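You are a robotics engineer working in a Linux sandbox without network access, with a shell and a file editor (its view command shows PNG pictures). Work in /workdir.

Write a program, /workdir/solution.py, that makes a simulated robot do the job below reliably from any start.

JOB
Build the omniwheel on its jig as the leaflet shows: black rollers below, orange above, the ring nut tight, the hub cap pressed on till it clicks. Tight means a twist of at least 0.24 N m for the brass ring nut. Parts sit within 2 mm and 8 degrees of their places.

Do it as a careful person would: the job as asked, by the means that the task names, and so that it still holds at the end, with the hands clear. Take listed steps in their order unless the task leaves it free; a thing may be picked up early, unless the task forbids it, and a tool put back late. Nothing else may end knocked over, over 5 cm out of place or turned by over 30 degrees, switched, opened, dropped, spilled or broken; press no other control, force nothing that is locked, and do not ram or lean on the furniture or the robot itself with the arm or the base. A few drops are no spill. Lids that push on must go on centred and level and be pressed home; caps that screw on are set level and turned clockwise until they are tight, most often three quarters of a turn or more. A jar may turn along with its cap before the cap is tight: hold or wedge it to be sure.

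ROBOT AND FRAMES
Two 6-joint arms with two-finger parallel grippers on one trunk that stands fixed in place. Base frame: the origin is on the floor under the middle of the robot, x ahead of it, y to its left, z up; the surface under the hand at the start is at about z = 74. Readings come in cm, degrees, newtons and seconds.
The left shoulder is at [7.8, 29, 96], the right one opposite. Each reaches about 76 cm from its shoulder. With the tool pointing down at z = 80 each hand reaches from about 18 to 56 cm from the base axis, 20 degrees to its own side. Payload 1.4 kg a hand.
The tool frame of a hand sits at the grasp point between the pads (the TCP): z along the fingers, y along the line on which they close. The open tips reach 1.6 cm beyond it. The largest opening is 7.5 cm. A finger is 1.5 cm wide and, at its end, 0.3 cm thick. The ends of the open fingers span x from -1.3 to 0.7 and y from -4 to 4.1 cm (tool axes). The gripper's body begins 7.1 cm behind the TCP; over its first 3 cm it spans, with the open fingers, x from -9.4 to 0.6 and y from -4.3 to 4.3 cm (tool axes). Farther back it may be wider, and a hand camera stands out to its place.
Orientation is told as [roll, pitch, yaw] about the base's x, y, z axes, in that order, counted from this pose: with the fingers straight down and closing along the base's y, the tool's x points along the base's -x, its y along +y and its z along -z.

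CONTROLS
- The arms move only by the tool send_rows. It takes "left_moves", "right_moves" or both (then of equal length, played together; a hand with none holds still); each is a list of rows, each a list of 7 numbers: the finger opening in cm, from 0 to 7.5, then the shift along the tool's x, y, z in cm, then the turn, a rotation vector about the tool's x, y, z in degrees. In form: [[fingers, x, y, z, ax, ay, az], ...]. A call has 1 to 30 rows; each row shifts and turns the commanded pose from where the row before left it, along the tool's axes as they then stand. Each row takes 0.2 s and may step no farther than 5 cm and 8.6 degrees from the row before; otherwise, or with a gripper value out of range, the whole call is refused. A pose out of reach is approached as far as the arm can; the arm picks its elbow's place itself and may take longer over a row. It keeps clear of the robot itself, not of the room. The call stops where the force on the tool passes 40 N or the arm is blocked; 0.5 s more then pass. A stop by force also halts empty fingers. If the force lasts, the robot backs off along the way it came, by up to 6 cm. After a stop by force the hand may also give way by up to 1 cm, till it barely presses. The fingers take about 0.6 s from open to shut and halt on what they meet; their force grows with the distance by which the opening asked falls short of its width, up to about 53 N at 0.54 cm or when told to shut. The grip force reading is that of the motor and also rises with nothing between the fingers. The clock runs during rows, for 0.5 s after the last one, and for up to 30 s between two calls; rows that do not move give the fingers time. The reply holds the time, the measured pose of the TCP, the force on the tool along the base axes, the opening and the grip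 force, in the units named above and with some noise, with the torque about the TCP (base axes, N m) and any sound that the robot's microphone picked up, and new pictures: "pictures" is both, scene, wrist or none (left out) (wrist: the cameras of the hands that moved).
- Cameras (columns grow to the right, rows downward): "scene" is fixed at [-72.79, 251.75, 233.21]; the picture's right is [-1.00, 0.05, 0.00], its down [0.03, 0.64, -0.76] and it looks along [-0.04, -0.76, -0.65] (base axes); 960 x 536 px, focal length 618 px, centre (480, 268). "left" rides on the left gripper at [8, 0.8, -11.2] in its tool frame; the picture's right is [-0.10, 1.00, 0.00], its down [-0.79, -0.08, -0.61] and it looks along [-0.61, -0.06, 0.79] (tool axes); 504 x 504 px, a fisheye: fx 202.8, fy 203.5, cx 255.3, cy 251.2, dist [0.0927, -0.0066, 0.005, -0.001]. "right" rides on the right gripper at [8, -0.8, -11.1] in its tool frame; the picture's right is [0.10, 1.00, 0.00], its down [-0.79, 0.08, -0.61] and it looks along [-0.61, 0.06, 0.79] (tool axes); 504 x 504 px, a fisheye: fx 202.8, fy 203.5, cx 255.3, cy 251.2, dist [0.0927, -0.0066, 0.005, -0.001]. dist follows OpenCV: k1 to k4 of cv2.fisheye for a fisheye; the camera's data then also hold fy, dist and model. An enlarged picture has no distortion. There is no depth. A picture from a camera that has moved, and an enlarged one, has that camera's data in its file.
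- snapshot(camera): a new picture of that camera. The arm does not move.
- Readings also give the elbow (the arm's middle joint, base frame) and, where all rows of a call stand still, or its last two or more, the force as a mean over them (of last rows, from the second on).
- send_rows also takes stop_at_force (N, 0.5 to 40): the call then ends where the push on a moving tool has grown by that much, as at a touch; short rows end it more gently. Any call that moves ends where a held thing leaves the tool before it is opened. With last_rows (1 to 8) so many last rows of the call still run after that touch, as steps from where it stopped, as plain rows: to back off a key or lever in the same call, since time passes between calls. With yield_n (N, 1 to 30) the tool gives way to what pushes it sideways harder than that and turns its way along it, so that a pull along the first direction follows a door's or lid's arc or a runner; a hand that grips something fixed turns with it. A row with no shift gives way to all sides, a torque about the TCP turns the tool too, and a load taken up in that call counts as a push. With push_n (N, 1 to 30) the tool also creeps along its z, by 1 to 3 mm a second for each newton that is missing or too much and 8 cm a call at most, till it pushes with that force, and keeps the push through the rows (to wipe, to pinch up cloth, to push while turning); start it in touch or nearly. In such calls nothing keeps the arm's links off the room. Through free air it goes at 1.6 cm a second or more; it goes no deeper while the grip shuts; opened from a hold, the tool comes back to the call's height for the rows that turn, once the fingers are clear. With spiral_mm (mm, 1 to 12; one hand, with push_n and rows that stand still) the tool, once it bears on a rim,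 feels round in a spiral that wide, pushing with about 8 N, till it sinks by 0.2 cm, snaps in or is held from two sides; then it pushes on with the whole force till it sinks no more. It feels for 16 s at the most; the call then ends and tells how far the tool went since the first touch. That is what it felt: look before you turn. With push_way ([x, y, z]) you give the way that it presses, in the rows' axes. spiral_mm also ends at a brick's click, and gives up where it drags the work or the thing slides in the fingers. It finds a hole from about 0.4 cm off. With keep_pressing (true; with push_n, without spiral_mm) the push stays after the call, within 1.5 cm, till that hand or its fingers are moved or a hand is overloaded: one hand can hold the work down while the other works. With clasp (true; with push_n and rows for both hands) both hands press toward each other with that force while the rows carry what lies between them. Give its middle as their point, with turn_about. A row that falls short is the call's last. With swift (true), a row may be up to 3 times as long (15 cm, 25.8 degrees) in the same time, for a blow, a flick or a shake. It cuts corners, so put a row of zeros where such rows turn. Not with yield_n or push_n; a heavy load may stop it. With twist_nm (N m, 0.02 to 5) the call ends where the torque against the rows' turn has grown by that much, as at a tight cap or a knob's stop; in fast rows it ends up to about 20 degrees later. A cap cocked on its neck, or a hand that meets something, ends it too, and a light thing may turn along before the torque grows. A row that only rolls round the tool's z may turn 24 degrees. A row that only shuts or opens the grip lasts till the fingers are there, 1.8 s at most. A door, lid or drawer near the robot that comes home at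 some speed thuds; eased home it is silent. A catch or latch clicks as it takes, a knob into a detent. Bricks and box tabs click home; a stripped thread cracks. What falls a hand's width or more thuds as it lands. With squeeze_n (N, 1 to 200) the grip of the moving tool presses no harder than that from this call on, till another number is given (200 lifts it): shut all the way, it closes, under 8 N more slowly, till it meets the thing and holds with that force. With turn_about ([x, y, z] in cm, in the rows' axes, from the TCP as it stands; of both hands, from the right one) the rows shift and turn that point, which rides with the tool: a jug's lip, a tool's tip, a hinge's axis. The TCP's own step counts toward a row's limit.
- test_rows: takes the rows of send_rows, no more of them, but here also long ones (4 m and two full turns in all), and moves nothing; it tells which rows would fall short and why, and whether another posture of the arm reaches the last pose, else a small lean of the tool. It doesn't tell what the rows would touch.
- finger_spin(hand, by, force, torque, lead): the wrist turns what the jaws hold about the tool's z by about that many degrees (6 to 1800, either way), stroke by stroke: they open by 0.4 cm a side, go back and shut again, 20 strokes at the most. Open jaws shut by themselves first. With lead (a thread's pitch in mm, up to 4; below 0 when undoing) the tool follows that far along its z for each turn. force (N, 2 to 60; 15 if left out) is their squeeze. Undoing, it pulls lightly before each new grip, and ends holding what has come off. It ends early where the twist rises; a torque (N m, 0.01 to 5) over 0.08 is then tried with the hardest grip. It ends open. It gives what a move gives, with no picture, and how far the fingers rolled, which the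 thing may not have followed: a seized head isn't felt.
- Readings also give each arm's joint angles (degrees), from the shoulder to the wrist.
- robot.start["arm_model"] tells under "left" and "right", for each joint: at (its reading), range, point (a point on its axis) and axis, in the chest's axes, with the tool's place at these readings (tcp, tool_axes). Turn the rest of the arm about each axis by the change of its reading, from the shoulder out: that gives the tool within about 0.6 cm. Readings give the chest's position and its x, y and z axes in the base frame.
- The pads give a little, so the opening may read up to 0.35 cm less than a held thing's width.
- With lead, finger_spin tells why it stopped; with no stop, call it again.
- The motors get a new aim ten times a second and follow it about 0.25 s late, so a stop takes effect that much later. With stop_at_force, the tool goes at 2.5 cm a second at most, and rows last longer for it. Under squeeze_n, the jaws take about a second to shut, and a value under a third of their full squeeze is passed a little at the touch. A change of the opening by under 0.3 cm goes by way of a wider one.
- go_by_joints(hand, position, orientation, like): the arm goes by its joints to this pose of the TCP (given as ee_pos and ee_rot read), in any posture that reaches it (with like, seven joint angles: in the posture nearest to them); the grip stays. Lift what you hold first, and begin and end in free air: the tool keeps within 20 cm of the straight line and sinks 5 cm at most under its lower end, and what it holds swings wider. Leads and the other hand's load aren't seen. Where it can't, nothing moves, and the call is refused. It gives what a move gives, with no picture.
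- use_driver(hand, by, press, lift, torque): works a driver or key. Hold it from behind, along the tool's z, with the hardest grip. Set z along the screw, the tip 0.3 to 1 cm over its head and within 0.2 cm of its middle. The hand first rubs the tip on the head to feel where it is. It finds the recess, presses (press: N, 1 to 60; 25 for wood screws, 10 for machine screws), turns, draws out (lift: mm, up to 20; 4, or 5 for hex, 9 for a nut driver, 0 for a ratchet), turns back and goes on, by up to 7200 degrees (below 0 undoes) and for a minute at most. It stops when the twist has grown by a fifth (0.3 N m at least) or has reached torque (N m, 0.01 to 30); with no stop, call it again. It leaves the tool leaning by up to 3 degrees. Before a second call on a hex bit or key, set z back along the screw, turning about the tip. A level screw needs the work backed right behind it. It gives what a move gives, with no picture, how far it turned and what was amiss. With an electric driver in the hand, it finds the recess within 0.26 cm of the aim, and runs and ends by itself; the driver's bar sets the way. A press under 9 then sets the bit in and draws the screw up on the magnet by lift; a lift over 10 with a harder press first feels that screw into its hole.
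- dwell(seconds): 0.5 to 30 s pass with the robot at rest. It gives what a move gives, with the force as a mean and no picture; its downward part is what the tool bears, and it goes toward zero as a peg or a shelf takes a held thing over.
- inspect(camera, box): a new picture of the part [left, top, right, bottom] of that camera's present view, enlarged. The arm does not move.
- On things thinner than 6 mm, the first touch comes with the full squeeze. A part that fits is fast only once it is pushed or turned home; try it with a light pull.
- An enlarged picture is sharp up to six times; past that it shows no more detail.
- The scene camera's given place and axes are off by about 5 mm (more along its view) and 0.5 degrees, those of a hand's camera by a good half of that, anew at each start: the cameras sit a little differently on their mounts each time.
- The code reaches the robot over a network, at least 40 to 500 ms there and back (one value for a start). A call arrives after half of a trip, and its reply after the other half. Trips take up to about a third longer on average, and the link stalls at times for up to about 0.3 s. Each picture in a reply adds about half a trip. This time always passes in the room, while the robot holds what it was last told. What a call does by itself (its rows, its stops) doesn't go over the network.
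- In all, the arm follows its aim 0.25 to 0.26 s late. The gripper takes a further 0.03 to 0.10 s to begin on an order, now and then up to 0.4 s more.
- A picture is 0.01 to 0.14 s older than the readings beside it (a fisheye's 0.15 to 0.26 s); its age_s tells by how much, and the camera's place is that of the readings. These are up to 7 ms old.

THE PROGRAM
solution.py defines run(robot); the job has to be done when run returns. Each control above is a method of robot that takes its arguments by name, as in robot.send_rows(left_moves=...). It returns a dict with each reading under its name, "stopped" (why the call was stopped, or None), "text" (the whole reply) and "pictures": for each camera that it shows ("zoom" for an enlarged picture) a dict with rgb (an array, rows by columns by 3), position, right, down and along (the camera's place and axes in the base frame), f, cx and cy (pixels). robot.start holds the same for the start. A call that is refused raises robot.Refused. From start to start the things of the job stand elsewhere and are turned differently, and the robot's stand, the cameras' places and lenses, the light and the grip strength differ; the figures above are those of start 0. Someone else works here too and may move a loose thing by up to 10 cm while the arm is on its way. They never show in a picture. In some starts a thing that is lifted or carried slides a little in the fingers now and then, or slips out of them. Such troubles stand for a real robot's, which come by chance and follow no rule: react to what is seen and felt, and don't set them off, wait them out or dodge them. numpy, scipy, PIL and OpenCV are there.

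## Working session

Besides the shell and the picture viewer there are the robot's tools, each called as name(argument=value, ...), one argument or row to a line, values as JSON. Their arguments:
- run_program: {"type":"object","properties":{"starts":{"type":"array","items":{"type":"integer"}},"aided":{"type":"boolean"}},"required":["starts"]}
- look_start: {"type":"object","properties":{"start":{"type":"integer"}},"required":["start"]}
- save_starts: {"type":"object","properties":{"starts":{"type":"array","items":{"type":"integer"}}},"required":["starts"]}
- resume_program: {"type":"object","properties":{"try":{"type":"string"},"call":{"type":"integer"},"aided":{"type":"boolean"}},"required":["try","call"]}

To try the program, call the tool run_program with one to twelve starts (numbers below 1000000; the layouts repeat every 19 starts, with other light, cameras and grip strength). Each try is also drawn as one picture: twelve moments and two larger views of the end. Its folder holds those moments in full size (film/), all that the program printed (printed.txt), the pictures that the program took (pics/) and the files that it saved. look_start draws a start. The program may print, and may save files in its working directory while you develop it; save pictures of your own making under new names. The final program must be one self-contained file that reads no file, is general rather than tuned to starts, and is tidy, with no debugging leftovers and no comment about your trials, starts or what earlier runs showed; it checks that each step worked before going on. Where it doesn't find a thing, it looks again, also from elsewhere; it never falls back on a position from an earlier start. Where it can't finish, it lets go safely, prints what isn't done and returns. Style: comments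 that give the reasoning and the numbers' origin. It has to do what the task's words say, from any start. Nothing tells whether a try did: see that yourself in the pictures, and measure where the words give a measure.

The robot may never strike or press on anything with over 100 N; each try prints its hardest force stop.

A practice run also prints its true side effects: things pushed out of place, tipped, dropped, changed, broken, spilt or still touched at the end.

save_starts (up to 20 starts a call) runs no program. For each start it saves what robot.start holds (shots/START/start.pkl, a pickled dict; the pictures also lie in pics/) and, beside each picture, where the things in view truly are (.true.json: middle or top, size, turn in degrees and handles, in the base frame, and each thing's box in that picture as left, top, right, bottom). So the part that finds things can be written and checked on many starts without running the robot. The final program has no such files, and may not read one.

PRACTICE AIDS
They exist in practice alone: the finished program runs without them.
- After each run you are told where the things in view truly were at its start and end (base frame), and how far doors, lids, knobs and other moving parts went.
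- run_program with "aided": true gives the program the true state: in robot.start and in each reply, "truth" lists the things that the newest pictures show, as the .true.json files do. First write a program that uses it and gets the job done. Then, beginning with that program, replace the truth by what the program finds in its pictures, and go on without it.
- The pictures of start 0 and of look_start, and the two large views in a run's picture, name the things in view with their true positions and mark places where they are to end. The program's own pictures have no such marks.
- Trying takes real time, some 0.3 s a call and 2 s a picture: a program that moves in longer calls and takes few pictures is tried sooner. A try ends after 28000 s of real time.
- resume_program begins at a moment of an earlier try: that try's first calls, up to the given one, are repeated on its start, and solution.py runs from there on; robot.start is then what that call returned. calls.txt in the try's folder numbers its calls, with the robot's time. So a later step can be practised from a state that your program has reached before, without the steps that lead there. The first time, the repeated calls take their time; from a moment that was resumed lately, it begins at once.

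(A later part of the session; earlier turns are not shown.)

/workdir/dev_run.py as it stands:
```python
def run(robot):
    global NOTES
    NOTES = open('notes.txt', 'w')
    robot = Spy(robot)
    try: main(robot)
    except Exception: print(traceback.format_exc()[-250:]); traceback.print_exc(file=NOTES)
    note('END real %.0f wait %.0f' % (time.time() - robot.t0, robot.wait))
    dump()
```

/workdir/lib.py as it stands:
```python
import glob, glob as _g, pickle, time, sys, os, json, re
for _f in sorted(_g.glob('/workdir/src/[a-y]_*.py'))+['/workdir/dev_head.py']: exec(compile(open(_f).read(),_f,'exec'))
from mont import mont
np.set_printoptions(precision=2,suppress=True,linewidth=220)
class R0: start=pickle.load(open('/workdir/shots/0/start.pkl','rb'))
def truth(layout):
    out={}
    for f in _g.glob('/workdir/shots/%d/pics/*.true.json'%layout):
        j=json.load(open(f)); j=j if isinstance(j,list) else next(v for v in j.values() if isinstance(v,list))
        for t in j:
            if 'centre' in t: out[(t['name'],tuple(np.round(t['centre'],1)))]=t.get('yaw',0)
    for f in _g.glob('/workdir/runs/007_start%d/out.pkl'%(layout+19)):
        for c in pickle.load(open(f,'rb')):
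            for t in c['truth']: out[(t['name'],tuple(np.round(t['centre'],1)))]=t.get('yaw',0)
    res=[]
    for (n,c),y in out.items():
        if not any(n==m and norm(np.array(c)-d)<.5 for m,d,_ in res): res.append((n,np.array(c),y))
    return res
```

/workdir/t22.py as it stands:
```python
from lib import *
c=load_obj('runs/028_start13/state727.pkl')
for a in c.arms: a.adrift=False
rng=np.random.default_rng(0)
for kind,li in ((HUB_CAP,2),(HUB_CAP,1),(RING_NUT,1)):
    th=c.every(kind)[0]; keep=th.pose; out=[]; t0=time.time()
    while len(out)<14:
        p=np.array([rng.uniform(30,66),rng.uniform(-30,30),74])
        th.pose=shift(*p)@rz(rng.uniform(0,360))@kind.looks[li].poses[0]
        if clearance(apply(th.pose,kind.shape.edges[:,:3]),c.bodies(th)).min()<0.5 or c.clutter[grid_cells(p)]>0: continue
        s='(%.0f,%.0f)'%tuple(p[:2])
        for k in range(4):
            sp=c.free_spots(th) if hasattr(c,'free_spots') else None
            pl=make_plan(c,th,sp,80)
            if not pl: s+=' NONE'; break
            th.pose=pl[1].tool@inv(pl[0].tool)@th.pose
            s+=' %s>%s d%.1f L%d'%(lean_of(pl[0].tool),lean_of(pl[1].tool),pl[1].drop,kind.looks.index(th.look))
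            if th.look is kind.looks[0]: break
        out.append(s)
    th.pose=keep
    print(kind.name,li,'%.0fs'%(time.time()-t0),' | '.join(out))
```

```bash
cd /workdir && sed -i 's/state727/state726/' t22.py && timeout 250 python t22.py | sed 's/-0\b/0/g; s/\/r0//g; s/ d0.0//g' | cut -c1-900
```

```text
hub cap 2 11s (31,19) p50>p-40 d0.6 L1 p50>p-40 d0.7 L0 | (64,19) p50>p-40 d0.6 L1 p50>p-40 d0.7 L0 | (61,-28) p50>p-40 d0.6 L1 p50>p-40 d0.7 L0 | (36,22) p50>p-40 d0.6 L1 p50>p-40 d0.7 L0 | (34,10) p50>p-40 d0.6 L1 p50>p-40 d0.7 L0 | (65,11) p50>p-40 d0.6 L1 p50>p-40 d0.7 L0 | (56,2) p50>p-40 d0.6 L1 p50>p-40 d0.7 L0 | (62,-16) p50>p-40 d0.6 L1 p50>p-40 d0.7 L0 | (33,20) p50>p-40 d0.6 L1 p50>p-40 d0.7 L0 | (39,23) p50>p-40 d0.6 L1 p50>p-40 d0.7 L0 | (42,-21) p50>p-40 d0.6 L1 p50>p-40 d0.7 L0 | (59,-16) p50>p-40 d0.6 L1 p50>p-40 d0.7 L0 | (45,-18) p50>p-40 d0.6 L1 p50>p-40 d0.7 L0 | (37,27) p50>p-40 d0.6 L1 p50>p-40 d0.7 L0
hub cap 1 29s (34,8) p50>p-40 d0.7 L0 | (64,-2) NONE | (48,2) p0/r10>p0 L1 p-37>p-37 d0.1 L1 p-37>p-37 d0.1 L1 p-37>p-37 d0.1 L1 | (64,-23) p25/r-10>p25/r10 L1 p-37>p-37 d0.1 L1 p-37>p-37 d0.1 L1 p-37>p-37 d0.1 L1 | (63,28) p25>p25 L1 p-37>p-37 d0.1 L1 p-37>p-37 d0.1 L1 p-37>p-37 d0.1 L1 | (61,29) p25>p25 L1 p-37>p-37 d0.1 L1 p-37>p-37 d0.1 L1 p-37>p-37 d0.1 L1 | (35,28) p50>p-40 d0.7 L0 | (60,-1) p-37>p-37 d0.1 L1 p-37>p-37 d0.1 L1 p-37>p-37 d0.1 L1 p-37>p-37 d0.1 L1 | (59,25) p0/r-10>p0 L1 p-37>p-37 d0.1 L1 p-37>p-37 d0.1 L1 p-37>p-37 d0.1 L1 | (31,14) p-37>p-37 d0.1 L1 p-37>p-37 d0.1 L1 p-37>p-37 d0.1 L1 p-37>p-37 d0.1 L1 | (31,13) p-37>p-37 d0.1 L1 p-37>p-37 d0.1 L1 p-37>p-37 d0.1 L1 p-37>p-37 d0.1 L1 | (57,1) NONE | (32,20) p-37>p-37 d0.1 L1 p-37>p-37 d0.1 L1 p-37>p-37 d0.1 L1 p-37>p-37 d0.1 L1 | (62,-16) p50>p-40 d0.7 L0
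ring nut 1 24s (40,5) p25/r10>p25/r10 L1 p-37>p-37 L1 p-37>p-37 L1 p-37>p-37 L1 | (59,4) p46/r-20>p-40 d1.0 L0 | (45,19) p0/r-10>p0/r20 L1 p-37>p-37 L1 p-37>p-37 L1 p-37>p-37 L1 | (65,-8) p38>p37/r10 L1 p-37>p-37 L1 p-37>p-37 L1 p-37>p-37 L1 | (60,-5) p0/r20>p0 L1 p-37>p-37 L1 p-37>p-37 L1 p-37>p-37 L1 | (30,-8) p50>p-40 d1.0 L0 | (64,-22) p-37>p-37 L1 p-37>p-37 L1 p-37>p-37 L1 p-37>p-37 L1 | (32,-7) p0/r10>p0/r-20 L1 p-37>p-37 L1 p-37>p-37 L1 p-37>p-37 L1 | (62,1) NONE | (66,-11) p49/r-10>p-40 d1.0 L0 | (62,19) p0/r10>p0 L1 p-37>p-37 L1 p-37>p-37 L1 p-37>p-37 L1 | (65,26) p46/r20>p-40 d1.0 L0 | (61,-15) p49/r-10>p-40 d1.0 L0 | (51,-18) p0>p0/r-20 L1 p-37>p-37 L1 p-37>p-37 L1 p-37>p-37 L1
```

```bash
cd /workdir && ls && wc -l src/*.py && cat mk.sh && cat src/c_zkinds.py
```

```text
dev_head.py
dev_run.py
dims.py
e.py
e30.py
e31.py
ed.py
lib.py
mk.sh
mont.py
my
old
pics
plot.py
runs
shots
sm.py
solution.py
src
start0
t1.py
t10.py
t11.py
t12.py
t13.py
t14.py
t15.py
t16.py
t17.py
t18.py
t19.py
t2.py
t20.py
t21.py
t22.py
t3.py
t4.py
t5.py
t6.py
t7.py
t8.py
t9.py
tr.py
x6.py
x7.py
x8.py
x9.py
    90 src/a_geometry.py
   194 src/b_shapes.py
    42 src/c_parts.py
    31 src/c_zhand.py
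   109 src/c_zkinds.py
   204 src/d_vision.py
   106 src/e_colours.py
   320 src/f_arm.py
   330 src/g_cell.py
   149 src/h_plan.py
   123 src/i_job.py
   326 src/j_build.py
  2024 total
#!/bin/sh
cd /workdir && cat src/[a-y]_*.py dev_head.py dev_run.py "$@" > solution.py && python -c "import solution"


# ---------------------------------------------------------------- how each kind of thing is found, held and fitted

PAD_OUTLINE = along_path(np.array([[0.6, 0, -1], [0.6, 0, TIP], [-0.62, 0, TIP], [-2.85, 0, -1]]))[:, :3]


class Grip:
    """A way to hold a part: the tool's pose in the part's frame, and the width between the pads."""

    def __init__(self, tool, width, cost=0.0):
        self.tool, self.width, self.cost = tool, width, cost


def pitched_grips(point, yaws, depth, width, cost=0.0, pitches=(-30, -15, 0, 10, 20, 28, 35, 42, 48, 53)):
    """Grips with a level closing line and the fingertips sunk by depth below the point, evenly on both sides of it."""
    grips = []
    for pitch in pitches:
        turn = ry(-pitch) @ DOWN
        ahead, _, up = apply(turn, PAD_OUTLINE).T
        sunk = ahead[up < up.min() + depth]
        tool = shift(-(sunk.min() + sunk.max()) / 2, 0, -up.min() - depth) @ turn
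        grips += [Grip(shift(*point) @ rz(yaw) @ tool, width, cost) for yaw in yaws]
    return grips


def yaws(step, span=360):
    return np.array([rz(yaw) for yaw in np.arange(0, span, step)])


class Look:
    """One way a thing may lie. spots: (height, radius of its colour, radius at which that colour has ended);
    poses: the turns to try in a close picture; floors: the heights of what it may lie on;
    rarity: by how much this look has to fit better than the usual one to be believed."""

    def __init__(self, spots, poses, floors=(0,), rarity=0.0):
        self.spots, self.poses, self.floors, self.rarity = spots, poses, floors, rarity


class Kind:
    """turns: those that leave the part as it is. seats: its places in the frame of its holder, the part that takes it.
    mouth, entry: how far over its seat the close fit begins, and where it is clear of the work altogether.
    drops: the least and the greatest height over its seat at which it is let go. weight: in N."""

    def __init__(self, name, shape, colour, looks, count=1, turns=None, grips=(), holder=None, seats=(),
                 mouth=0.0, entry=0.0, drops=(0.0, 0.2), weight=0.1):
        self.name, self.shape, self.colour, self.looks, self.count = name, shape, colour, looks, count
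        self.turns, self.grips, self.holder, self.seats = turns, grips, holder, seats
        self.mouth, self.entry, self.drops, self.weight = mouth, entry, drops, weight


SHAFT_TOP, STUD_TOP, SOCKET_DEPTH = 5.7, 8.32, 0.55
THREAD = 0.85           # the nut slides down the stud to this height over its seat; the rest takes six turns
ONLY_TO_FETCH = 30      # the cost of a grip that is good for moving a part, but not for fitting it


def fallen_grips(pose, point, depth, width):
    """Grips for a part that lies the wrong way up. Taken at one steep pitch and set down at the opposite one, it makes a quarter turn."""
    grips = pitched_grips(point, [0, 180], depth, width, pitches=(0, 25, 38, 50))
    return [Grip(inv(pose) @ grip.tool, width, ONLY_TO_FETCH) for grip in grips]


def disc_kind(name, shape, colour, face, grips, tooth, height):
    """A disc whose seat is at this height on the hub. Pinching its nearest tooth reaches 4.6 cm farther."""
    by_tooth = pitched_grips((*polar(4.6, [tooth])[0], face), [tooth + 180], min(face - 0.25, 1), 2.57, ONLY_TO_FETCH, (35, 42, 48))
    return Kind(name, shape, colour, [Look([(face, 4.5, 5.8)], yaws(6, 60))], 1, yaws(60), grips + by_tooth,
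                WHEEL_HUB, [shift(z=height)], SHAFT_TOP - height, STUD_TOP - height, weight=0.6)


def roller_kind(colour, holder, face, turned):
    """A roller is held round its barrel or by the ends of its pins. The fingers can't enter the disc, so
    they take it by their very tips, which lets its barrel into the pocket before they open."""
    grips = pitched_grips((0, 0, 0), [0], 0.55, 2.0) + [Grip(rz(90) @ DOWN @ shift(-0.1, 0, 0.4 - TIP), 3.2)]
    turns = np.array([rz(flip) @ rx(roll) for flip in (0, 180) for roll in range(-60, 61, 6)])
    seats = [turn @ rz(turned) @ shift(AXLE_RADIUS, 0, face - SLOT_DEPTH + PIN_RADIUS) @ rz(90) for turn in yaws(60)]
    lying = Look([(1.1, 0.8, 2.2)], shift(z=1) @ yaws(12, 180), (0, 0.8, 2))
    leaning_on_a_pin = Look([], shift(z=1.38) @ yaws(20) @ ry(52), rarity=0.1)
    return Kind(colour + " roller", ROLLER, colour, [lying, leaning_on_a_pin], 6, turns, grips, holder, seats, 1.25, 1.25, (0.22, 1.0))


FIXED_JIG = Kind("jig", JIG, "dark", [Look([(0.9, 5, 7.5)], yaws(6, 180))])
FIXED_RACK = Kind("rack", RACK, "steel", [Look([(0.5, 5.5, 8.5)], yaws(4, 180))], 2)
HUB_TOPPLED = shift(3.5, 0, 1.77) @ ry(-97)
WHEEL_HUB = Kind("hub", HUB, "plain",
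                 [Look([(7.6, 0.6, 2.2), (6.2, 0.6, 2.6), (0.5, 1.8, 3)], yaws(10, 60), (0, 0.8)),
                  Look([(1.3, 4, 4.8), (1.3, 0.9, 4.8)], yaws(10) @ HUB_TOPPLED, rarity=0.05)], 1, yaws(60),
                 pitched_grips((0, 0, 5.5), [90], 1.8, 2.2) + fallen_grips(HUB_TOPPLED, (0, 0, 1.35), 0.9, 2.45)
                 + fallen_grips(HUB_TOPPLED @ rz(30), (0.5, 0, 1.4), 0.45, 2.2),
                 FIXED_JIG, [shift(z=3.0 - SOCKET_DEPTH) @ rz(30)], SOCKET_DEPTH, SOCKET_DEPTH, weight=0.8)
GREY_DISC = disc_kind("grey disc", GREY, "grey", 1.3, pitched_grips((0, 0, 1.3), [90], 0.95, 2 * POCKET_FLOOR), 30, 0.7)
WHITE_DISC = disc_kind("white disc", WHITE, "white", 2.15, pitched_grips((0, 0, 2.15), [0], 0.95, 2 * POCKET_FLOOR), 0, 2.0)
BLUE_DISC = disc_kind("blue disc", BLUE, "blue", 0.9, pitched_grips((0, 0, 2.5), [90], 1.2, 3.5), 0, 4.18)
BLACK_ROLLER = roller_kind("black", GREY_DISC, 1.3, 0)
ORANGE_ROLLER = roller_kind("orange", WHITE_DISC, 2.15, 30)
NUT_ON_EDGE = shift(0.45, 0, 1.68) @ ry(-90)
RING_NUT = Kind("ring nut", NUT, "brass",
                [Look([(0.8, 1.6, 2.6)], yaws(360), (0, 0.8, 2)), Look([], yaws(15, 180) @ NUT_ON_EDGE, rarity=0.1)], 1, yaws(10),
                pitched_grips((0, 0, 0.9), [0], 0.68, 3.36) + fallen_grips(NUT_ON_EDGE, (-0.3, 0, 1.68), 0.6, 3.36),
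                WHEEL_HUB, [shift(z=6.7)], 1.62, 1.62, (THREAD, THREAD), 0.4)
CAP_ON_EDGE, CAP_OVERTURNED = shift(0.6, 0, 1.2) @ ry(-90), shift(z=1.2) @ ry(180)
HUB_CAP = Kind("hub cap", CAP, "red",
               [Look([(1, 0.9, 2.2)], yaws(360), (0, 0.8, 2)), Look([], yaws(15) @ CAP_ON_EDGE, rarity=0.1),
                Look([], yaws(360) @ CAP_OVERTURNED)], 1, yaws(10),
               pitched_grips((0, 0, 1.2), [0], 0.85, 2.4) + fallen_grips(CAP_ON_EDGE, (-0.4, 0, 1.2), 0.6, 2.4)
               + fallen_grips(CAP_OVERTURNED, (0, 0, 1.2), 0.7, 2.4),
               WHEEL_HUB, [shift(z=7.8)], 0.55, 0.55, (0.4, 0.4))
LEAFLET = [WHEEL_HUB, GREY_DISC, BLACK_ROLLER, WHITE_DISC, ORANGE_ROLLER, BLUE_DISC, RING_NUT, HUB_CAP]
# Large things are looked for first, since they hide and carry the small ones.
SEARCH_ORDER = [FIXED_RACK, WHITE_DISC, GREY_DISC, BLUE_DISC, WHEEL_HUB, RING_NUT, HUB_CAP, ORANGE_ROLLER, BLACK_ROLLER]
```

```bash
cd /workdir && cat src/h_plan.py src/i_job.py
```

```text
# ---------------------------------------------------------------- choosing the arm, the grip and the place

HOVER = 2.6             # height from which the hand takes its last look before it grips
LET_GO = 0.6            # the fingers open by this much to let go in a narrow place
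ANY_COST = 80
DROP_COST = 8           # for each cm that a part is left to fall


# tool: its pose. drop: how far over that pose the fingers must let go. seat: the number of the chosen seat.
Pick = namedtuple("Pick", "arm grip tool opening")
Place = namedtuple("Place", "tool drop seat")
# Where a part may go: its poses there and their costs, the height from which it is lowered, and the range of drops.
Target = namedtuple("Target", "seats costs approach drops")


def posture_costs(arm, tools, approach):
    """Infinite out of reach. Postures near a joint's end, or with the wrist far round, are less exact."""
    joints = arm.joints_for(tools)
    room = np.minimum(arm.room(joints), arm.room(arm.joints_for(raised(tools, approach)))).min(-1)
    costs = (np.maximum(14 - room, 0) / 7) ** 2 + ((joints[..., 4] - 90) / 30) ** 2 + (joints[..., 5] / 75) ** 2
    return np.where(room > 0.5, costs, np.inf)


def crowding(gap, least, ample):
    return np.inf if gap < least else 4 * (max(ample - gap, 0) / (ample - least)) ** 2


def palm_cost(cell, tool, bodies, table=TABLE_Z):
    points = apply(tool, np.r_[PALM_SKIN, finger_skin(4)[::3]])
    overlap = (cell.clutter[grid_cells(points)] + TABLE_Z - points[:, 2]).max()
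    palm = points[:len(PALM_SKIN)]
    return crowding(min(clearance(palm, bodies).min(), palm[:, 2].min() - table + 0.2), 0.4, 1.4) + 5 * max(overlap, 0)


def pick_cost(cell, thing, grip, tool):
    """What it costs to bring the open fingers down round the thing, and their opening for that."""
    others, table = cell.bodies(thing), thing.table_height
    cost = palm_cost(cell, tool, cell.bodies(), table)
    cost += crowding(clearance(apply(tool, finger_skin(grip.width)), others).min(), 0.04, 0.2)
    choices = [(np.inf, None)]
    for margin, penalty in ((1.5, 0), (1.0, 0.7), (0.6, 2)) if cost < np.inf else ():
        opening = min(grip.width + margin, WIDEST)
        points = apply(tool, finger_skin(opening)) + np.outer([0, 0.7, 1.5], [0, 0, 1])[:, None]
        penalty += crowding(clearance(points, [thing.body]).min(), 0.03, 0.3) + crowding(points[..., 2].min() - table, 0.05, 0.24)
        choices.append((cost + penalty + crowding(clearance(points, others).min(), 0.04, 0.5), opening))
    return min(choices, key=lambda choice: choice[0])


def place_cost(cell, thing, grip, tool, drops, budget):
    """What it costs to let go at this tool pose, and how far above it the fingers have to stay to clear the work."""
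    others = cell.bodies(thing)
    points = apply(tool, np.r_[finger_skin(grip.width), finger_skin(grip.width + LET_GO)])
    drop = max(TABLE_Z + 0.15 - points[:, 2].min(), drops[0])
    while drop <= min(drops[1], drops[0] + budget / DROP_COST):
        gaps = clearance(points + [0, 0, drop], others)
        if gaps.min() > 0.08:
            return DROP_COST * (drop - drops[0]) + palm_cost(cell, raised(tool, drop), others), drop
        points, drop = points[gaps < 0.25], drop + 0.1 - gaps.min()
    return np.inf, None


def cheapest(rough_costs, further_cost, limit):
    """Goes through the candidates by their rough cost, and works out the rest only while they may still win."""
    best = (limit, None, None)
    for index in np.argsort(rough_costs):
        budget = best[0] - rough_costs[index]
        if budget <= 0:
            break
        cost, detail = further_cost(index, budget)
        if cost < budget:
            best = (rough_costs[index] + cost, index, detail)
    return best


def best_place(cell, arm, thing, grip, target, limit):
    tools = np.asarray(target.seats)[:, None] @ thing.kind.turns @ grip.tool
    rough = (posture_costs(arm, tools, target.approach) + np.reshape(target.costs, (-1, 1))).ravel()
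    tools = tools.reshape(-1, 4, 4)
    cost, index, drop = cheapest(rough, lambda index, budget: place_cost(cell, thing, grip, tools[index], target.drops, budget), limit)
    return cost, None if index is None else Place(tools[index], drop, index // len(thing.kind.turns))


def make_plan(cell, thing, target, limit):
    """The cheapest pick and place, under the limit, that bring the thing to the target in one grip; or None."""
    best = None
    for arm in sorted(cell.arms, key=lambda arm: norm(thing.middle - arm.base)):
        for grip in thing.kind.grips:
            tools = thing.pose @ thing.kind.turns @ grip.tool
            rough = posture_costs(arm, tools, HOVER) + grip.cost + 1.5 * thing.tried_grips.count(grip) + (arm is not cell.working)
            picking, index, opening = cheapest(rough, lambda index, _: pick_cost(cell, thing, grip, tools[index]), limit)
            if index is not None:
                placing, place = best_place(cell, arm, thing, grip, target, limit - picking)
                if place:
                    best, limit = (Pick(arm, grip, tools[index], opening), place), picking + placing
    return best


def in_the_way(cell, thing, target):
    """The loose part that keeps the hand from this thing, if there is one."""
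    loose = [other for other in cell.loose() if other is not thing]
    bare = copy(cell)
    bare.things = [other for other in cell.things if other not in loose]
    plan = make_plan(bare, thing, target, ANY_COST)
    if plan and loose:
        points = apply(plan[0].tool, np.r_[PALM_SKIN, finger_skin(plan[0].opening)])
        nearest = min(loose, key=lambda other: clearance(points, [other.body]).min())
        if clearance(points, [nearest.body]).min() < 0.5:
            return nearest
    return None


def reach_over(cell, thing):
    """The arm and the tool's pose that lay the shut fingers on top of the thing, and how far beyond its middle they get.
    With the hand on its side the camera is clear of the table, so the fingers can lie almost flat."""
    tips = FINGER_SOLID.skin(np.arange(-2, TIP + 0.01, 0.2), 0.2)
    tips = np.r_[tips, tips * [1, -1, 1]]
    for beyond in (2.0, 1.5, 1.1, 0.8, 0.5, 0.2):
        choices = []
        for arm, pitch, spin in product(cell.arms, range(45, 76, 3), (-90, 90)):
            heading = heading_to(arm, thing.middle)
            tool = shift(*thing.middle) @ rz(heading) @ shift(beyond) @ tool_turn(0, pitch, spin=spin) @ shift(z=-TIP)
            heights = np.arange(3, 0, -0.05)
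            clear = clearance(apply(tool, tips) + np.outer(heights, [0, 0, 1])[:, None], [thing.body]).min(1) > 0
            tool = raised(tool, heights[np.argmin(clear)])
            cost = posture_costs(arm, tool[None], 1.5)[0] + palm_cost(cell, tool, cell.bodies(), thing.table_height)
            fingers = apply(tool, finger_skin(0))
            cost += crowding(min(clearance(fingers, cell.bodies(thing)).min(), fingers[:, 2].min() - thing.table_height + 0.2), 0.2, 0.8)
            choices.append((np.inf if clear.all() else cost, arm, tool))
        cost, arm, tool = min(choices, key=lambda choice: choice[0])
        if cost < 15:
            return arm, tool, beyond
    return None


def widest_stroke(cell, nut):
    """The arm, the grip and the first and last yaw of the longest clockwise stroke round the nut.
    The more upright the hand, the less the twist pulls the wheel sideways."""
    choices, angles = [], np.arange(0, 121, 8)
    for arm, grip in product(cell.arms, pitched_grips((0, 0, 0.9), [0], 0.62, 3.36, pitches=range(0, 50, 6))):
        heading, ends = heading_to(arm, nut.middle), []
        for sense in (1, -1):
            tools = shift(*nut.pose[:3, 3]) @ np.array([rz(heading + sense * angle) for angle in angles]) @ grip.tool
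            fine = arm.room(arm.joints_for(tools)).min(1) > 3
            fine &= [palm_cost(cell, raised(tool, -THREAD), cell.bodies(nut)) < 2 for tool in tools]
            ends.append(heading + sense * angles[np.cumprod(fine).sum() - 1] * fine[0])
        choices.append((ends[0] - ends[1] + tilt_of(grip.tool), arm, grip, *ends))
    return max(choices, key=lambda choice: choice[0] * (choice[3] > choice[4]))[1:]


# ---------------------------------------------------------------- taking parts and setting them down

SQUEEZE = 20
SLOWLY = 0.3        # cm a row: at this speed, meeting the table or the work is a light touch
IN_HAND = np.array([0.3, 0.04, 0.3, 3, 6, 2])       # how far a held part may be off its planned pose, in tool axes
ON_THE_WORK = np.array([0.3, 0.3, 0.3, 5, 5, 5])
READY_SPOT = np.array([36, 0, TABLE_Z])             # both hands can stand upright here and turn every way


class Handler(Cell):

    def lose(self, thing, near):
        self.things.remove(thing)
        self.search_near(thing.kind, near)

    def confirm(self, thing):
        """Looks whether the thing is still in its place, and searches round about if it isn't."""
        arm = self.nearer_arm(thing.middle)
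        there = self.refine(arm, self.look(arm, thing.middle, thing.kind.shape.radius + 2, 24), thing)
        if not there:
            self.lose(thing, thing.middle)
        return there

    def pick_up(self, thing, pick):
        """False if the last look finds the thing moved, or if the fingers don't close on it as planned."""
        arm, planned = pick.arm, thing.pose
        arm.opening = pick.opening
        self.travel(arm, raised(pick.tool, HOVER), descent=1)
        thing.tried_grips.append(pick.grip)
        if not self.refine(arm, arm.zoom((thing.middle, thing.kind.shape.radius + 1.5)), thing):
            return False
        moved = difference(planned, thing.pose)
        if norm(moved[:3]) > 0.6 or norm(moved[3:]) > 10:
            return False
        tool = thing.pose @ inv(planned) @ pick.tool
        arm.settle(raised(tool, 1.7), 0.15)
        if arm.settle(tool, 0.1, SLOWLY) > 0.3:
            return False
        arm.set_fingers(0, squeeze_n=SQUEEZE)
        if not -0.4 < arm.gap - pick.grip.width < 0.25:
            arm.set_fingers(pick.opening)
            return False
        self.held, self.in_hand, self.grip = thing, inv(tool) @ thing.pose, pick.grip
        arm.burden = thing.kind.weight
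        return True

    def let_go(self, arm):
        arm.set_fingers(self.grip.width + (LET_GO if self.held.kind.shape is ROLLER else 1.4))
        self.held.pose, self.held.covariance = arm.pose @ self.in_hand, np.diag(ON_THE_WORK ** 2)
        self.held, arm.burden = None, 0.0

    def free_spots(self, thing):
        """A few places with room all round, near the spot that suits both hands best; the more upright, the better."""
        looks = thing.kind.looks[:thing.kind.looks.index(thing.look) + 1]
        ways = [(rz(yaw) @ look.poses[0], 20 * rank + 10 * (abs(yaw) > 45))
                for rank, look in enumerate(looks[-2:]) for yaw in (-100, -40, 0, 40, 100)]
        size = norm(apply(looks[-1].poses[0], thing.kind.shape.edges[:, :3])[:, :2]).max()
        room = GRID_STEP * cv2.distanceTransform(np.uint8(self.roof(thing) < 0.1), cv2.DIST_L2, 5) + 1.5 - size
        costs = 0.25 * norm(GRID - READY_SPOT) + 1.5 * np.maximum(4 - room, 0)
        costs[(room < 1.2) | (GRID[..., 0] < 27 + size) | (norm(GRID - self.jig.pose[:3, 3]) < 10 + size)] = 99
        seats, seat_costs = [], []
        for _ in range(6):
            spot = GRID.reshape(-1, 3)[costs.argmin()]
            seats += [shift(*spot) @ pose for pose, _ in ways]
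            seat_costs += [costs.min() + cost for _, cost in ways]
            costs[norm(GRID - spot) < 8] = 99
        return Target(seats, seat_costs, HOVER, (0.0, 1.0))

    def set_down(self, arm, place):
        thing = self.held
        self.travel(arm, raised(place.tool, place.drop + 1.2), descent=1)
        arm.glide(raised(place.tool, place.drop - 0.1), SLOWLY)
        self.check_held(arm)
        self.let_go(arm)
        thing.pose, thing.laid_ready, thing.tried_grips = place.tool @ self.in_hand, True, []

    def put_away(self, arm):
        """Lays the held part on a free spot: level, or askew if it has turned too far in the fingers for that."""
        spots = self.free_spots(self.held)
        for grip in (Grip(inv(self.in_hand), self.grip.width), self.grip):
            _, place = best_place(self, arm, self.held, grip, spots, ANY_COST)
            if place:
                return self.set_down(arm, place)
        raise Unfinished("there is no room to lay the %s down" % self.held.kind.name)

    def draw_near(self, thing):
        """Presses lightly on a part that is beyond the grip's reach and draws it toward the shoulder."""
        reach = reach_over(self, thing)
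        if reach is None:
            return False
        (arm, tool, beyond), planned = reach, thing.middle
        arm.opening = 0
        self.travel(arm, raised(tool, 1.2), descent=1)
        self.refine(arm, arm.zoom((thing.middle, thing.kind.shape.radius + 1.5)), thing)
        if norm(thing.middle - planned) > 1:
            return True
        tool, inward = shift(*(thing.middle - planned)) @ tool, unit((arm.base - planned) * [1, 1, 0])
        stroke = 4 * inward
        if thing.kind.shape is ROLLER:
            # Across its axis it rolls, at half the finger's speed; the stroke ends before the tip is over its crest.
            axis = thing.pose[:3, 0]
            stroke = 1.8 * beyond * inward + (4 - 1.8 * beyond) * (axis @ inward) * axis
        arm.settle(raised(tool, 0.4), 0.15)
        arm.glide(tool, press=2)
        arm.glide(shift(*stroke) @ tool, stride=0.4, press=2)
        arm.glide(raised(arm.pose, 1.5))
        thing.pose, thing.covariance = shift(*stroke / 2) @ thing.pose, np.diag(ON_THE_TABLE ** 2)
        return True

    def move_aside(self, thing, depth=0):
        """Lays the thing on a free spot, or takes a step toward that. False if nothing can be done."""
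        spots = self.free_spots(thing)
        plan = make_plan(self, thing, spots, ANY_COST)
        if plan:
            if self.pick_up(thing, plan[0]):
                self.set_down(self.working, plan[1])
            return True
        blocker = in_the_way(self, thing, spots) if depth < 2 else None
        if blocker and (not self.confirm(blocker) or self.move_aside(blocker, depth + 1)):
            return True
        return norm((thing.middle - self.nearer_arm(thing.middle).base)[:2]) > 45 and self.draw_near(thing)
```

```bash
cd /workdir && cat src/j_build.py; cat t22.py
```

```text
# ---------------------------------------------------------------- building the wheel

WORK_AT_REST = np.array([0.3, 0.3, 0.2, 1, 1, 3])
PLAY_IN_JIG = np.array([0.15, 0.15, 0.1, 1.5, 1.5, 3])
PLAY_IN_SEAT = np.array([0.06, 0.06, 0.03, 0.5, 0.5, 1.5])
# The torque reading holds up to about 0.15 N m of the joints' friction, so this much leaves the 0.24 N m a wide margin.
TIGHT = 0.5


def in_axes_of(pose, spread):
    axes = np.kron(np.eye(2), pose[:3, :3])
    return axes * spread ** 2 @ axes.T


def most_like(poses, pose):
    """That one of the poses which is turned most nearly like this one."""
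    return poses[np.argmax((poses[:, :3, :3] * pose[:3, :3]).sum((1, 2)))]


def turned_about(point, angle, pose):
    return shift(*point) @ rz(angle) @ shift(*-point) @ pose


class Assembler(Handler):
    """Fitted parts are kept at their nominal poses. Each picture of the wheel tells how far the arm finds it off them."""

    def seats_of(self, kind):
        return self.every(kind.holder)[0].pose @ kind.seats

    def free_seats(self, kind):
        taken = [thing.seat for thing in self.every(kind)]
        costs = [np.inf if number in taken else 0 for number in range(kind.count)]
        return Target(self.seats_of(kind), costs, kind.entry + 1, kind.drops)

    # ---- seeing the work

    def sight_work(self, view, doubtful=None):
        """Moves the view to where it fits the jig and the wheel, and gives the motion from their nominal
        pose to the one at which the arm finds them. None if the picture doesn't show them."""
        pivot, offset = raised(self.jig.pose, 4), np.eye(4)
        wheel = [part for part in self.wheel() if part is not doubtful]
        stages = [([self.jig, *wheel], WORK_AT_REST, [(0, 0.25), (0, 0.6)])]
        if wheel:
            stages.append((wheel, PLAY_IN_JIG, [(yaw, 0.3) for yaw in (-3.5, 0, 3.5)]))
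        for parts, spread, starts in stages:
            group = Group([(part.kind.shape, inv(pivot) @ part.pose) for part in parts])
            others = self.bodies(*parts) + ([(self.held.kind.shape, inv(offset) @ self.held.pose)] if self.held else [])
            fit = best_of(fit_pose(view, group, pivot @ rz(yaw), spread, others, reach) for yaw, reach in starts)
            view.move(pivot @ inv(fit.pose))
            offset = offset @ fit.pose @ inv(pivot)
        return offset if fit.support > 0.33 else None

    def sight_held(self, view, tool):
        """Finds how the part lies between the fingers, since it may have slid."""
        shape, pose, spread = self.held.kind.shape, tool @ self.in_hand, in_axes_of(tool, IN_HAND)
        fit = best_of(fit_pose(view, shape, pose, spread, self.bodies(), reach) for reach in (0.2, 0.5))
        if fit.support > GOOD_SUPPORT:
            self.in_hand = inv(tool) @ fit.pose
        return fit.support > GOOD_SUPPORT

    def line_up(self, arm, seat, seen_before=True):
        """From a picture of the held part and the work: the tool's pose that has the part in this seat,
        and how far over that the fingers must let go. None if the picture doesn't show them, or the wheel is tipped."""
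        held, kind = self.held, self.held.kind
        self.check_held(arm)
        held.pose = arm.pose @ self.in_hand
        view = arm.zoom((held.middle, min(kind.shape.radius, 5) + 0.6), (self.every(kind.holder)[0].middle, 5.3))
        offset = self.sight_work(view)
        if offset is None or tilt_of(offset) > 2:
            return None
        # Close to a far seat, the hub hides the part; then the last sight of it has to do.
        if not self.sight_held(view, inv(offset) @ arm.pose) and not seen_before:
            return None
        tool = most_like(self.seats_of(kind)[seat] @ kind.turns @ inv(self.in_hand), arm.pose)
        _, drop = place_cost(self, held, Grip(inv(self.in_hand), self.grip.width), tool, (kind.drops[0], kind.mouth), np.inf)
        return offset @ tool, min(kind.mouth, kind.drops[1] + 0.25) if drop is None else drop

    def sits(self, arm, views, part):
        """Whether the pictures show the part in its seat, and no better anywhere near it."""
        kind, others = part.kind, self.bodies(part)
        snug = fit_pose(views, kind.shape, part.pose, PLAY_IN_SEAT, others, 0.15)
        starts = [part.pose @ shift(0, aside, up) for aside, up in ((0, 0.2), (-0.3, 0.45), (0.3, 0.45))]
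        loose = best_of(fit_pose(views, kind.shape, start, ON_THE_WORK, others, 0.25) for start in starts)
        off = difference(most_like(part.pose @ kind.turns, loose.pose), loose.pose)
        astray = (norm(off[:3]) > 0.2 or norm(off[3:]) > 7) and loose.support > snug.support + 0.06
        return snug.support > 0.35 and not astray and (kind.count == 1 or coloured(arm, views, kind, part.pose, others) > 0.5)

    def inspect(self, arm, kind):
        """Looks from two sides, and in doubt from three more, whether the fitted parts of this kind sit.
        Those that don't are loose parts again, wherever they lie."""
        doubtful = [part for part in self.wheel() if part.kind is kind]
        middle = np.r_[self.jig.middle[:2], doubtful[0].middle[2]]
        for leans in ((-20, 20), (32, 5, -32)):
            views = [self.look(arm, middle, 7, 25, lean) for lean in leans]
            offsets = {view: self.sight_work(view, doubtful[0] if kind.count == 1 else None) for view in views}
            clear = [view for view in views if offsets[view] is not None]
            doubtful = [part for part in doubtful if not (clear and self.sits(arm, clear, part))]
            if not doubtful:
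                # The hub can turn by some degrees in its socket.
                for part in self.wheel():
                    part.pose = turned_about(self.jig.middle, yaw_of(offsets[clear[0]]), part.pose)
                return
        for part in doubtful:
            part.seat, others = None, self.bodies(part)
            starts = [part.pose @ shift(0, aside, up) for aside in (-0.4, 0.4) for up in np.arange(0.4, kind.mouth + 0.3, 0.5)]
            fit = best_of(fit_pose(views, kind.shape, start, ON_SOMETHING, others, 0.4) for start in starts)
            part.pose, part.covariance = fit.pose, fit.covariance
            if fit.support < GOOD_SUPPORT:
                self.lose(part, middle)

    # ---- fitting a part

    def lower(self, arm, goal, drop):
        """Down by stages. The arm is soft, so a part that is caught only holds it back, with about 3 N for each cm.
        A part on the wheel's axis is then turned to and fro, which lets it find its way."""
        kind = self.held.kind
        for height in [*np.arange(kind.mouth - 0.8, drop + 0.4, -1.3), drop]:
            stage = raised(goal, height)
            arm.glide(stage, SLOWLY)
            if arm.pose[2, 3] > stage[2, 3] + 0.35 and kind.count == 1:
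                axis = (stage @ self.in_hand)[:3, 3]
                arm.follow(*[[arm.joints_for(turned_about(axis, angle, stage))] for angle in (2, 4, 1, -2, -4, -1, 3, -3, 0)])
            self.check_held(arm)
            if arm.pose[2, 3] > stage[2, 3] + 0.35:
                return False
        return True

    def height_in_seat(self, arm, seat):
        """How far a picture shows the held part over its seat; infinite unless it is right in line with it."""
        sight = self.line_up(arm, seat)
        if sight is None:
            return np.inf
        off = difference(sight[0] @ self.in_hand, arm.pose @ self.in_hand)
        return off[2] if norm(off[:2]) < 0.16 and norm(off[3:]) < 5 else np.inf

    def press_cap(self, arm):
        """Presses harder step by step till the cap clicks, which takes about 11 N."""
        joints, clicked = arm.joints, False
        for force in (4, 8, 12, 15, 18):
            reply = arm.follow([joints], press=force, stride=1, squeeze_n=2 * SQUEEZE)
            clicked = any(sound in str(reply.get("heard")) for sound in ("snap", "click"))
            if clicked or reply["stopped"]:
                break
        arm.follow([joints], press=1.5, stride=1)
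        return clicked or self.height_in_seat(arm, 0) < 0.12

    def insert(self, arm, place):
        """Steers the held part over its seat by sight and lowers it; where it catches, lifts it and tries again."""
        kind = self.held.kind
        for height in (1, 4):
            self.travel(arm, raised(place.tool, kind.entry + height), descent=1)
            sight = self.line_up(arm, place.seat, seen_before=False)
            if sight:
                break
        else:
            return False
        if kind.entry > kind.mouth:
            arm.settle(raised(sight[0], kind.entry + 0.4), 0.15)
        for _ in range(6):
            arm.settle(raised(sight[0], kind.mouth + 0.3), 0.12)
            goal, drop = sight = self.line_up(arm, place.seat) or sight
            # A part that has turned far in the fingers asks for a pose that the arm can't take.
            if arm.settle(raised(goal, kind.mouth + 0.3)) > 0.5:
                break
            if self.lower(arm, goal, drop) and self.height_in_seat(arm, place.seat) < drop + 0.3:
                if kind is not HUB_CAP or self.press_cap(arm):
                    return True
        return False

    # ---- the nut

    def sight_nut(self, arm, nut):
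        """The nut's place as the arm finds it, and its height over its seat. None if it isn't on the stud."""
        view = arm.zoom((nut.middle - [0, 0, 1.5], 5.5))
        offset = self.sight_work(view)
        starts = [raised(nut.pose, -sunk) for sunk in (-0.15, 0.15)]
        fit = best_of(fit_pose(view, NUT, start, [0.1, 0.1, 0.3, 3, 3, 1], self.bodies(nut), 0.3) for start in starts)
        if offset is None or fit.support < 0.35:
            return None, None
        nut.pose = fit.pose
        return (offset @ fit.pose)[:3, 3], fit.pose[2, 3] - self.seats_of(RING_NUT)[0, 2, 3]

    def tighten(self, arm, stroke):
        """Turns on in small steps; once the nut stands, the soft arm winds up by about 0.13 N m a degree. True when tight."""
        angle = 3
        while angle < len(stroke) and not arm.follow([stroke[angle]], press=3)["stopped"]:
            if arm.torque[2] >= TIGHT:
                return True
            angle += int(np.clip((TIGHT - arm.torque[2]) / 0.13 + 1, 1, 4))
        return False

    def screw_down(self, nut):
        """Runs the nut down stroke by stroke with a light grip, then tightens it with a hard one. True when it is tight."""
        arm, grip, first, last = widest_stroke(self, nut)
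        seat = self.seats_of(RING_NUT)[0]
        nut.pose = raised(seat, np.clip(nut.pose[2, 3] - seat[2, 3], 0, THREAD))
        arm.opening = grip.width + 1.3
        self.travel(arm, raised(shift(*nut.pose[:3, 3]) @ rz(first) @ grip.tool, 1.5), descent=1)
        stalled, turned, turned_low = False, 0, 0
        for _ in range(12 + int(9 * 360 / (first - last))):
            place, height = self.sight_nut(arm, nut)
            if place is None or (turned > 900 and height > THREAD - 0.1):
                return False
            # A stroke's postures, degree by degree.
            stroke = [arm.joints_for(shift(*place) @ rz(yaw) @ grip.tool) for yaw in np.arange(first, last, -1)]
            home = height < 0.2 and (stalled or turned_low > 700)
            arm.settle(shift(*place) @ rz(first) @ grip.tool, 0.12)
            arm.set_fingers(0, squeeze_n=40 if home else 12)
            gripped = abs(arm.gap - grip.width) < 0.45
            tight = gripped and home and self.tighten(arm, stroke)
            if gripped and not home:
                # A stop takes a quarter of a second to act, so the last turn is made slowly.
                stopped = arm.follow(stroke[::4], swing=8.2 if height > 0.2 else 4, press=1.5, twist_nm=0.2)["stopped"]
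                stalled = "torque" in str(stopped)
                turned += (first - last) * (not stopped)
                turned_low += (first - last) * (not stopped and height < 0.2)
            arm.follow([arm.joints])
            arm.set_fingers(grip.width + 1.3)
            if tight:
                return True
            arm.follow(stroke[np.argmin(norm(stroke - arm.joints))::-4])
        raise Unfinished("the ring nut won't run home")

    # ---- the order of work

    def next_part(self, kind):
        """The loose thing to deal with now: first what would be buried under the wheel or lies on it, then the handiest part."""
        def in_the_works(thing):
            low = thing.middle[2] < TABLE_Z + 3.5
            return norm((thing.middle - self.jig.middle)[:2]) < 7.5 and (kind in (WHEEL_HUB, GREY_DISC) or not low)

        things = [thing for thing in self.loose() if thing.kind is kind or (in_the_works(thing) and thing.setbacks < 2)]
        return min(things, key=lambda thing: (thing.setbacks + len(thing.tried_grips) // 2, not in_the_works(thing), thing.kind is kind,
                                              not thing.laid_ready, norm(thing.middle - self.working.base)))

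    def finish_off(self, thing, seat):
        """What is left to do once a part lies in its seat."""
        if thing.kind is not RING_NUT or self.screw_down(thing):
            thing.seat, thing.pose = seat, self.seats_of(thing.kind)[seat]
            self.inspect(self.working, thing.kind)

    def work_on(self, kind):
        """One step toward having all parts of this kind in their seats."""
        thing = self.next_part(kind)
        if not self.confirm(thing):
            return
        plan = None
        if thing.kind is kind:
            target = self.free_seats(kind)
            gaps = norm(target.seats[:, :3, 3] - thing.pose[:3, 3]) + target.costs
            # A nut that has taken the thread must not be lifted: the wheel would come along.
            threaded = kind is RING_NUT and gaps.min() < THREAD - 0.2
            if threaded or (gaps.min() < kind.drops[0] + 0.35 and not thing.doubted):
                thing.doubted = True
                return self.finish_off(thing, gaps.argmin())
            plan = make_plan(self, thing, target, 24 if thing.laid_ready else 12)
        if plan is None:
            thing.setbacks += not self.move_aside(thing)
            if thing.setbacks > 3:
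                raise Unfinished("neither hand can get at the " + thing.kind.name)
        elif self.pick_up(thing, plan[0]):
            if self.insert(self.working, plan[1]):
                self.let_go(self.working)
                self.finish_off(thing, plan[1].seat)
            else:
                self.put_away(self.working)
                thing.tried_grips = [plan[0].grip] * 2
                if self.wheel():
                    self.inspect(self.working, max((part.kind for part in self.wheel()), key=LEAFLET.index))

    def missing(self):
        """The kinds that aren't yet all in their seats, in the leaflet's order."""
        return [kind for kind in LEAFLET if sum(part.kind is kind for part in self.wheel()) < kind.count]

    def build(self):
        steps, searches = dict.fromkeys(LEAFLET, 0), 0
        while self.missing():
            kind = self.missing()[0]
            steps[kind] += 1
            if steps[kind] > 20 + 5 * kind.count:
                raise Unfinished("the %s won't go in" % kind.name)
            if not any(thing.kind is kind for thing in self.loose()):
                searches += 1
                if searches > 3:
                    raise Unfinished("a %s is nowhere to be seen" % kind.name)
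                self.survey()
                continue
            searches = 0
            try:
                self.work_on(kind)
            except Slipped:
                self.recover(kind)

    def recover(self, kind):
        """A part that slipped over a free seat is looked for there first; any other, round the place where it fell."""
        fallen = self.held
        self.let_go(self.working)
        target = self.free_seats(kind)
        gaps = norm(target.seats[:, :2, 3] - fallen.pose[:2, 3]) + target.costs
        if fallen.kind is kind and gaps.min() < 1:
            fallen.pose = raised(target.seats[gaps.argmin()], kind.drops[0])
        else:
            self.lose(fallen, np.r_[fallen.middle[:2], TABLE_Z])

    def clear_off(self):
        """Lays down what is still held and takes both hands away."""
        try:
            if self.held:
                self.put_away(self.working)
        except Slipped:
            self.held = None
        self.park(self.working)


def do_job(assembler, robot):
    for stage in (assembler.build, assembler.clear_off):
        try:
            stage()
        except (Unfinished, robot.Refused) as trouble:
            print("Stopped:", trouble)
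    if assembler.missing():
        print("Not fitted:", ", ".join(kind.name for kind in assembler.missing()))
    else:
        print("The omniwheel is built: all parts sit, the ring nut is tight and the hub cap is on.")
from lib import *
c=load_obj('runs/028_start13/state726.pkl')
for a in c.arms: a.adrift=False
rng=np.random.default_rng(0)
for kind,li in ((HUB_CAP,2),(HUB_CAP,1),(RING_NUT,1)):
    th=c.every(kind)[0]; keep=th.pose; out=[]; t0=time.time()
    while len(out)<14:
        p=np.array([rng.uniform(30,66),rng.uniform(-30,30),74])
        th.pose=shift(*p)@rz(rng.uniform(0,360))@kind.looks[li].poses[0]
        if clearance(apply(th.pose,kind.shape.edges[:,:3]),c.bodies(th)).min()<0.5 or c.clutter[grid_cells(p)]>0: continue
        s='(%.0f,%.0f)'%tuple(p[:2])
        for k in range(4):
            sp=c.free_spots(th) if hasattr(c,'free_spots') else None
            pl=make_plan(c,th,sp,80)
            if not pl: s+=' NONE'; break
            th.pose=pl[1].tool@inv(pl[0].tool)@th.pose
            s+=' %s>%s d%.1f L%d'%(lean_of(pl[0].tool),lean_of(pl[1].tool),pl[1].drop,kind.looks.index(th.look))
            if th.look is kind.looks[0]: break
        out.append(s)
    th.pose=keep
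    print(kind.name,li,'%.0fs'%(time.time()-t0),' | '.join(out))
```

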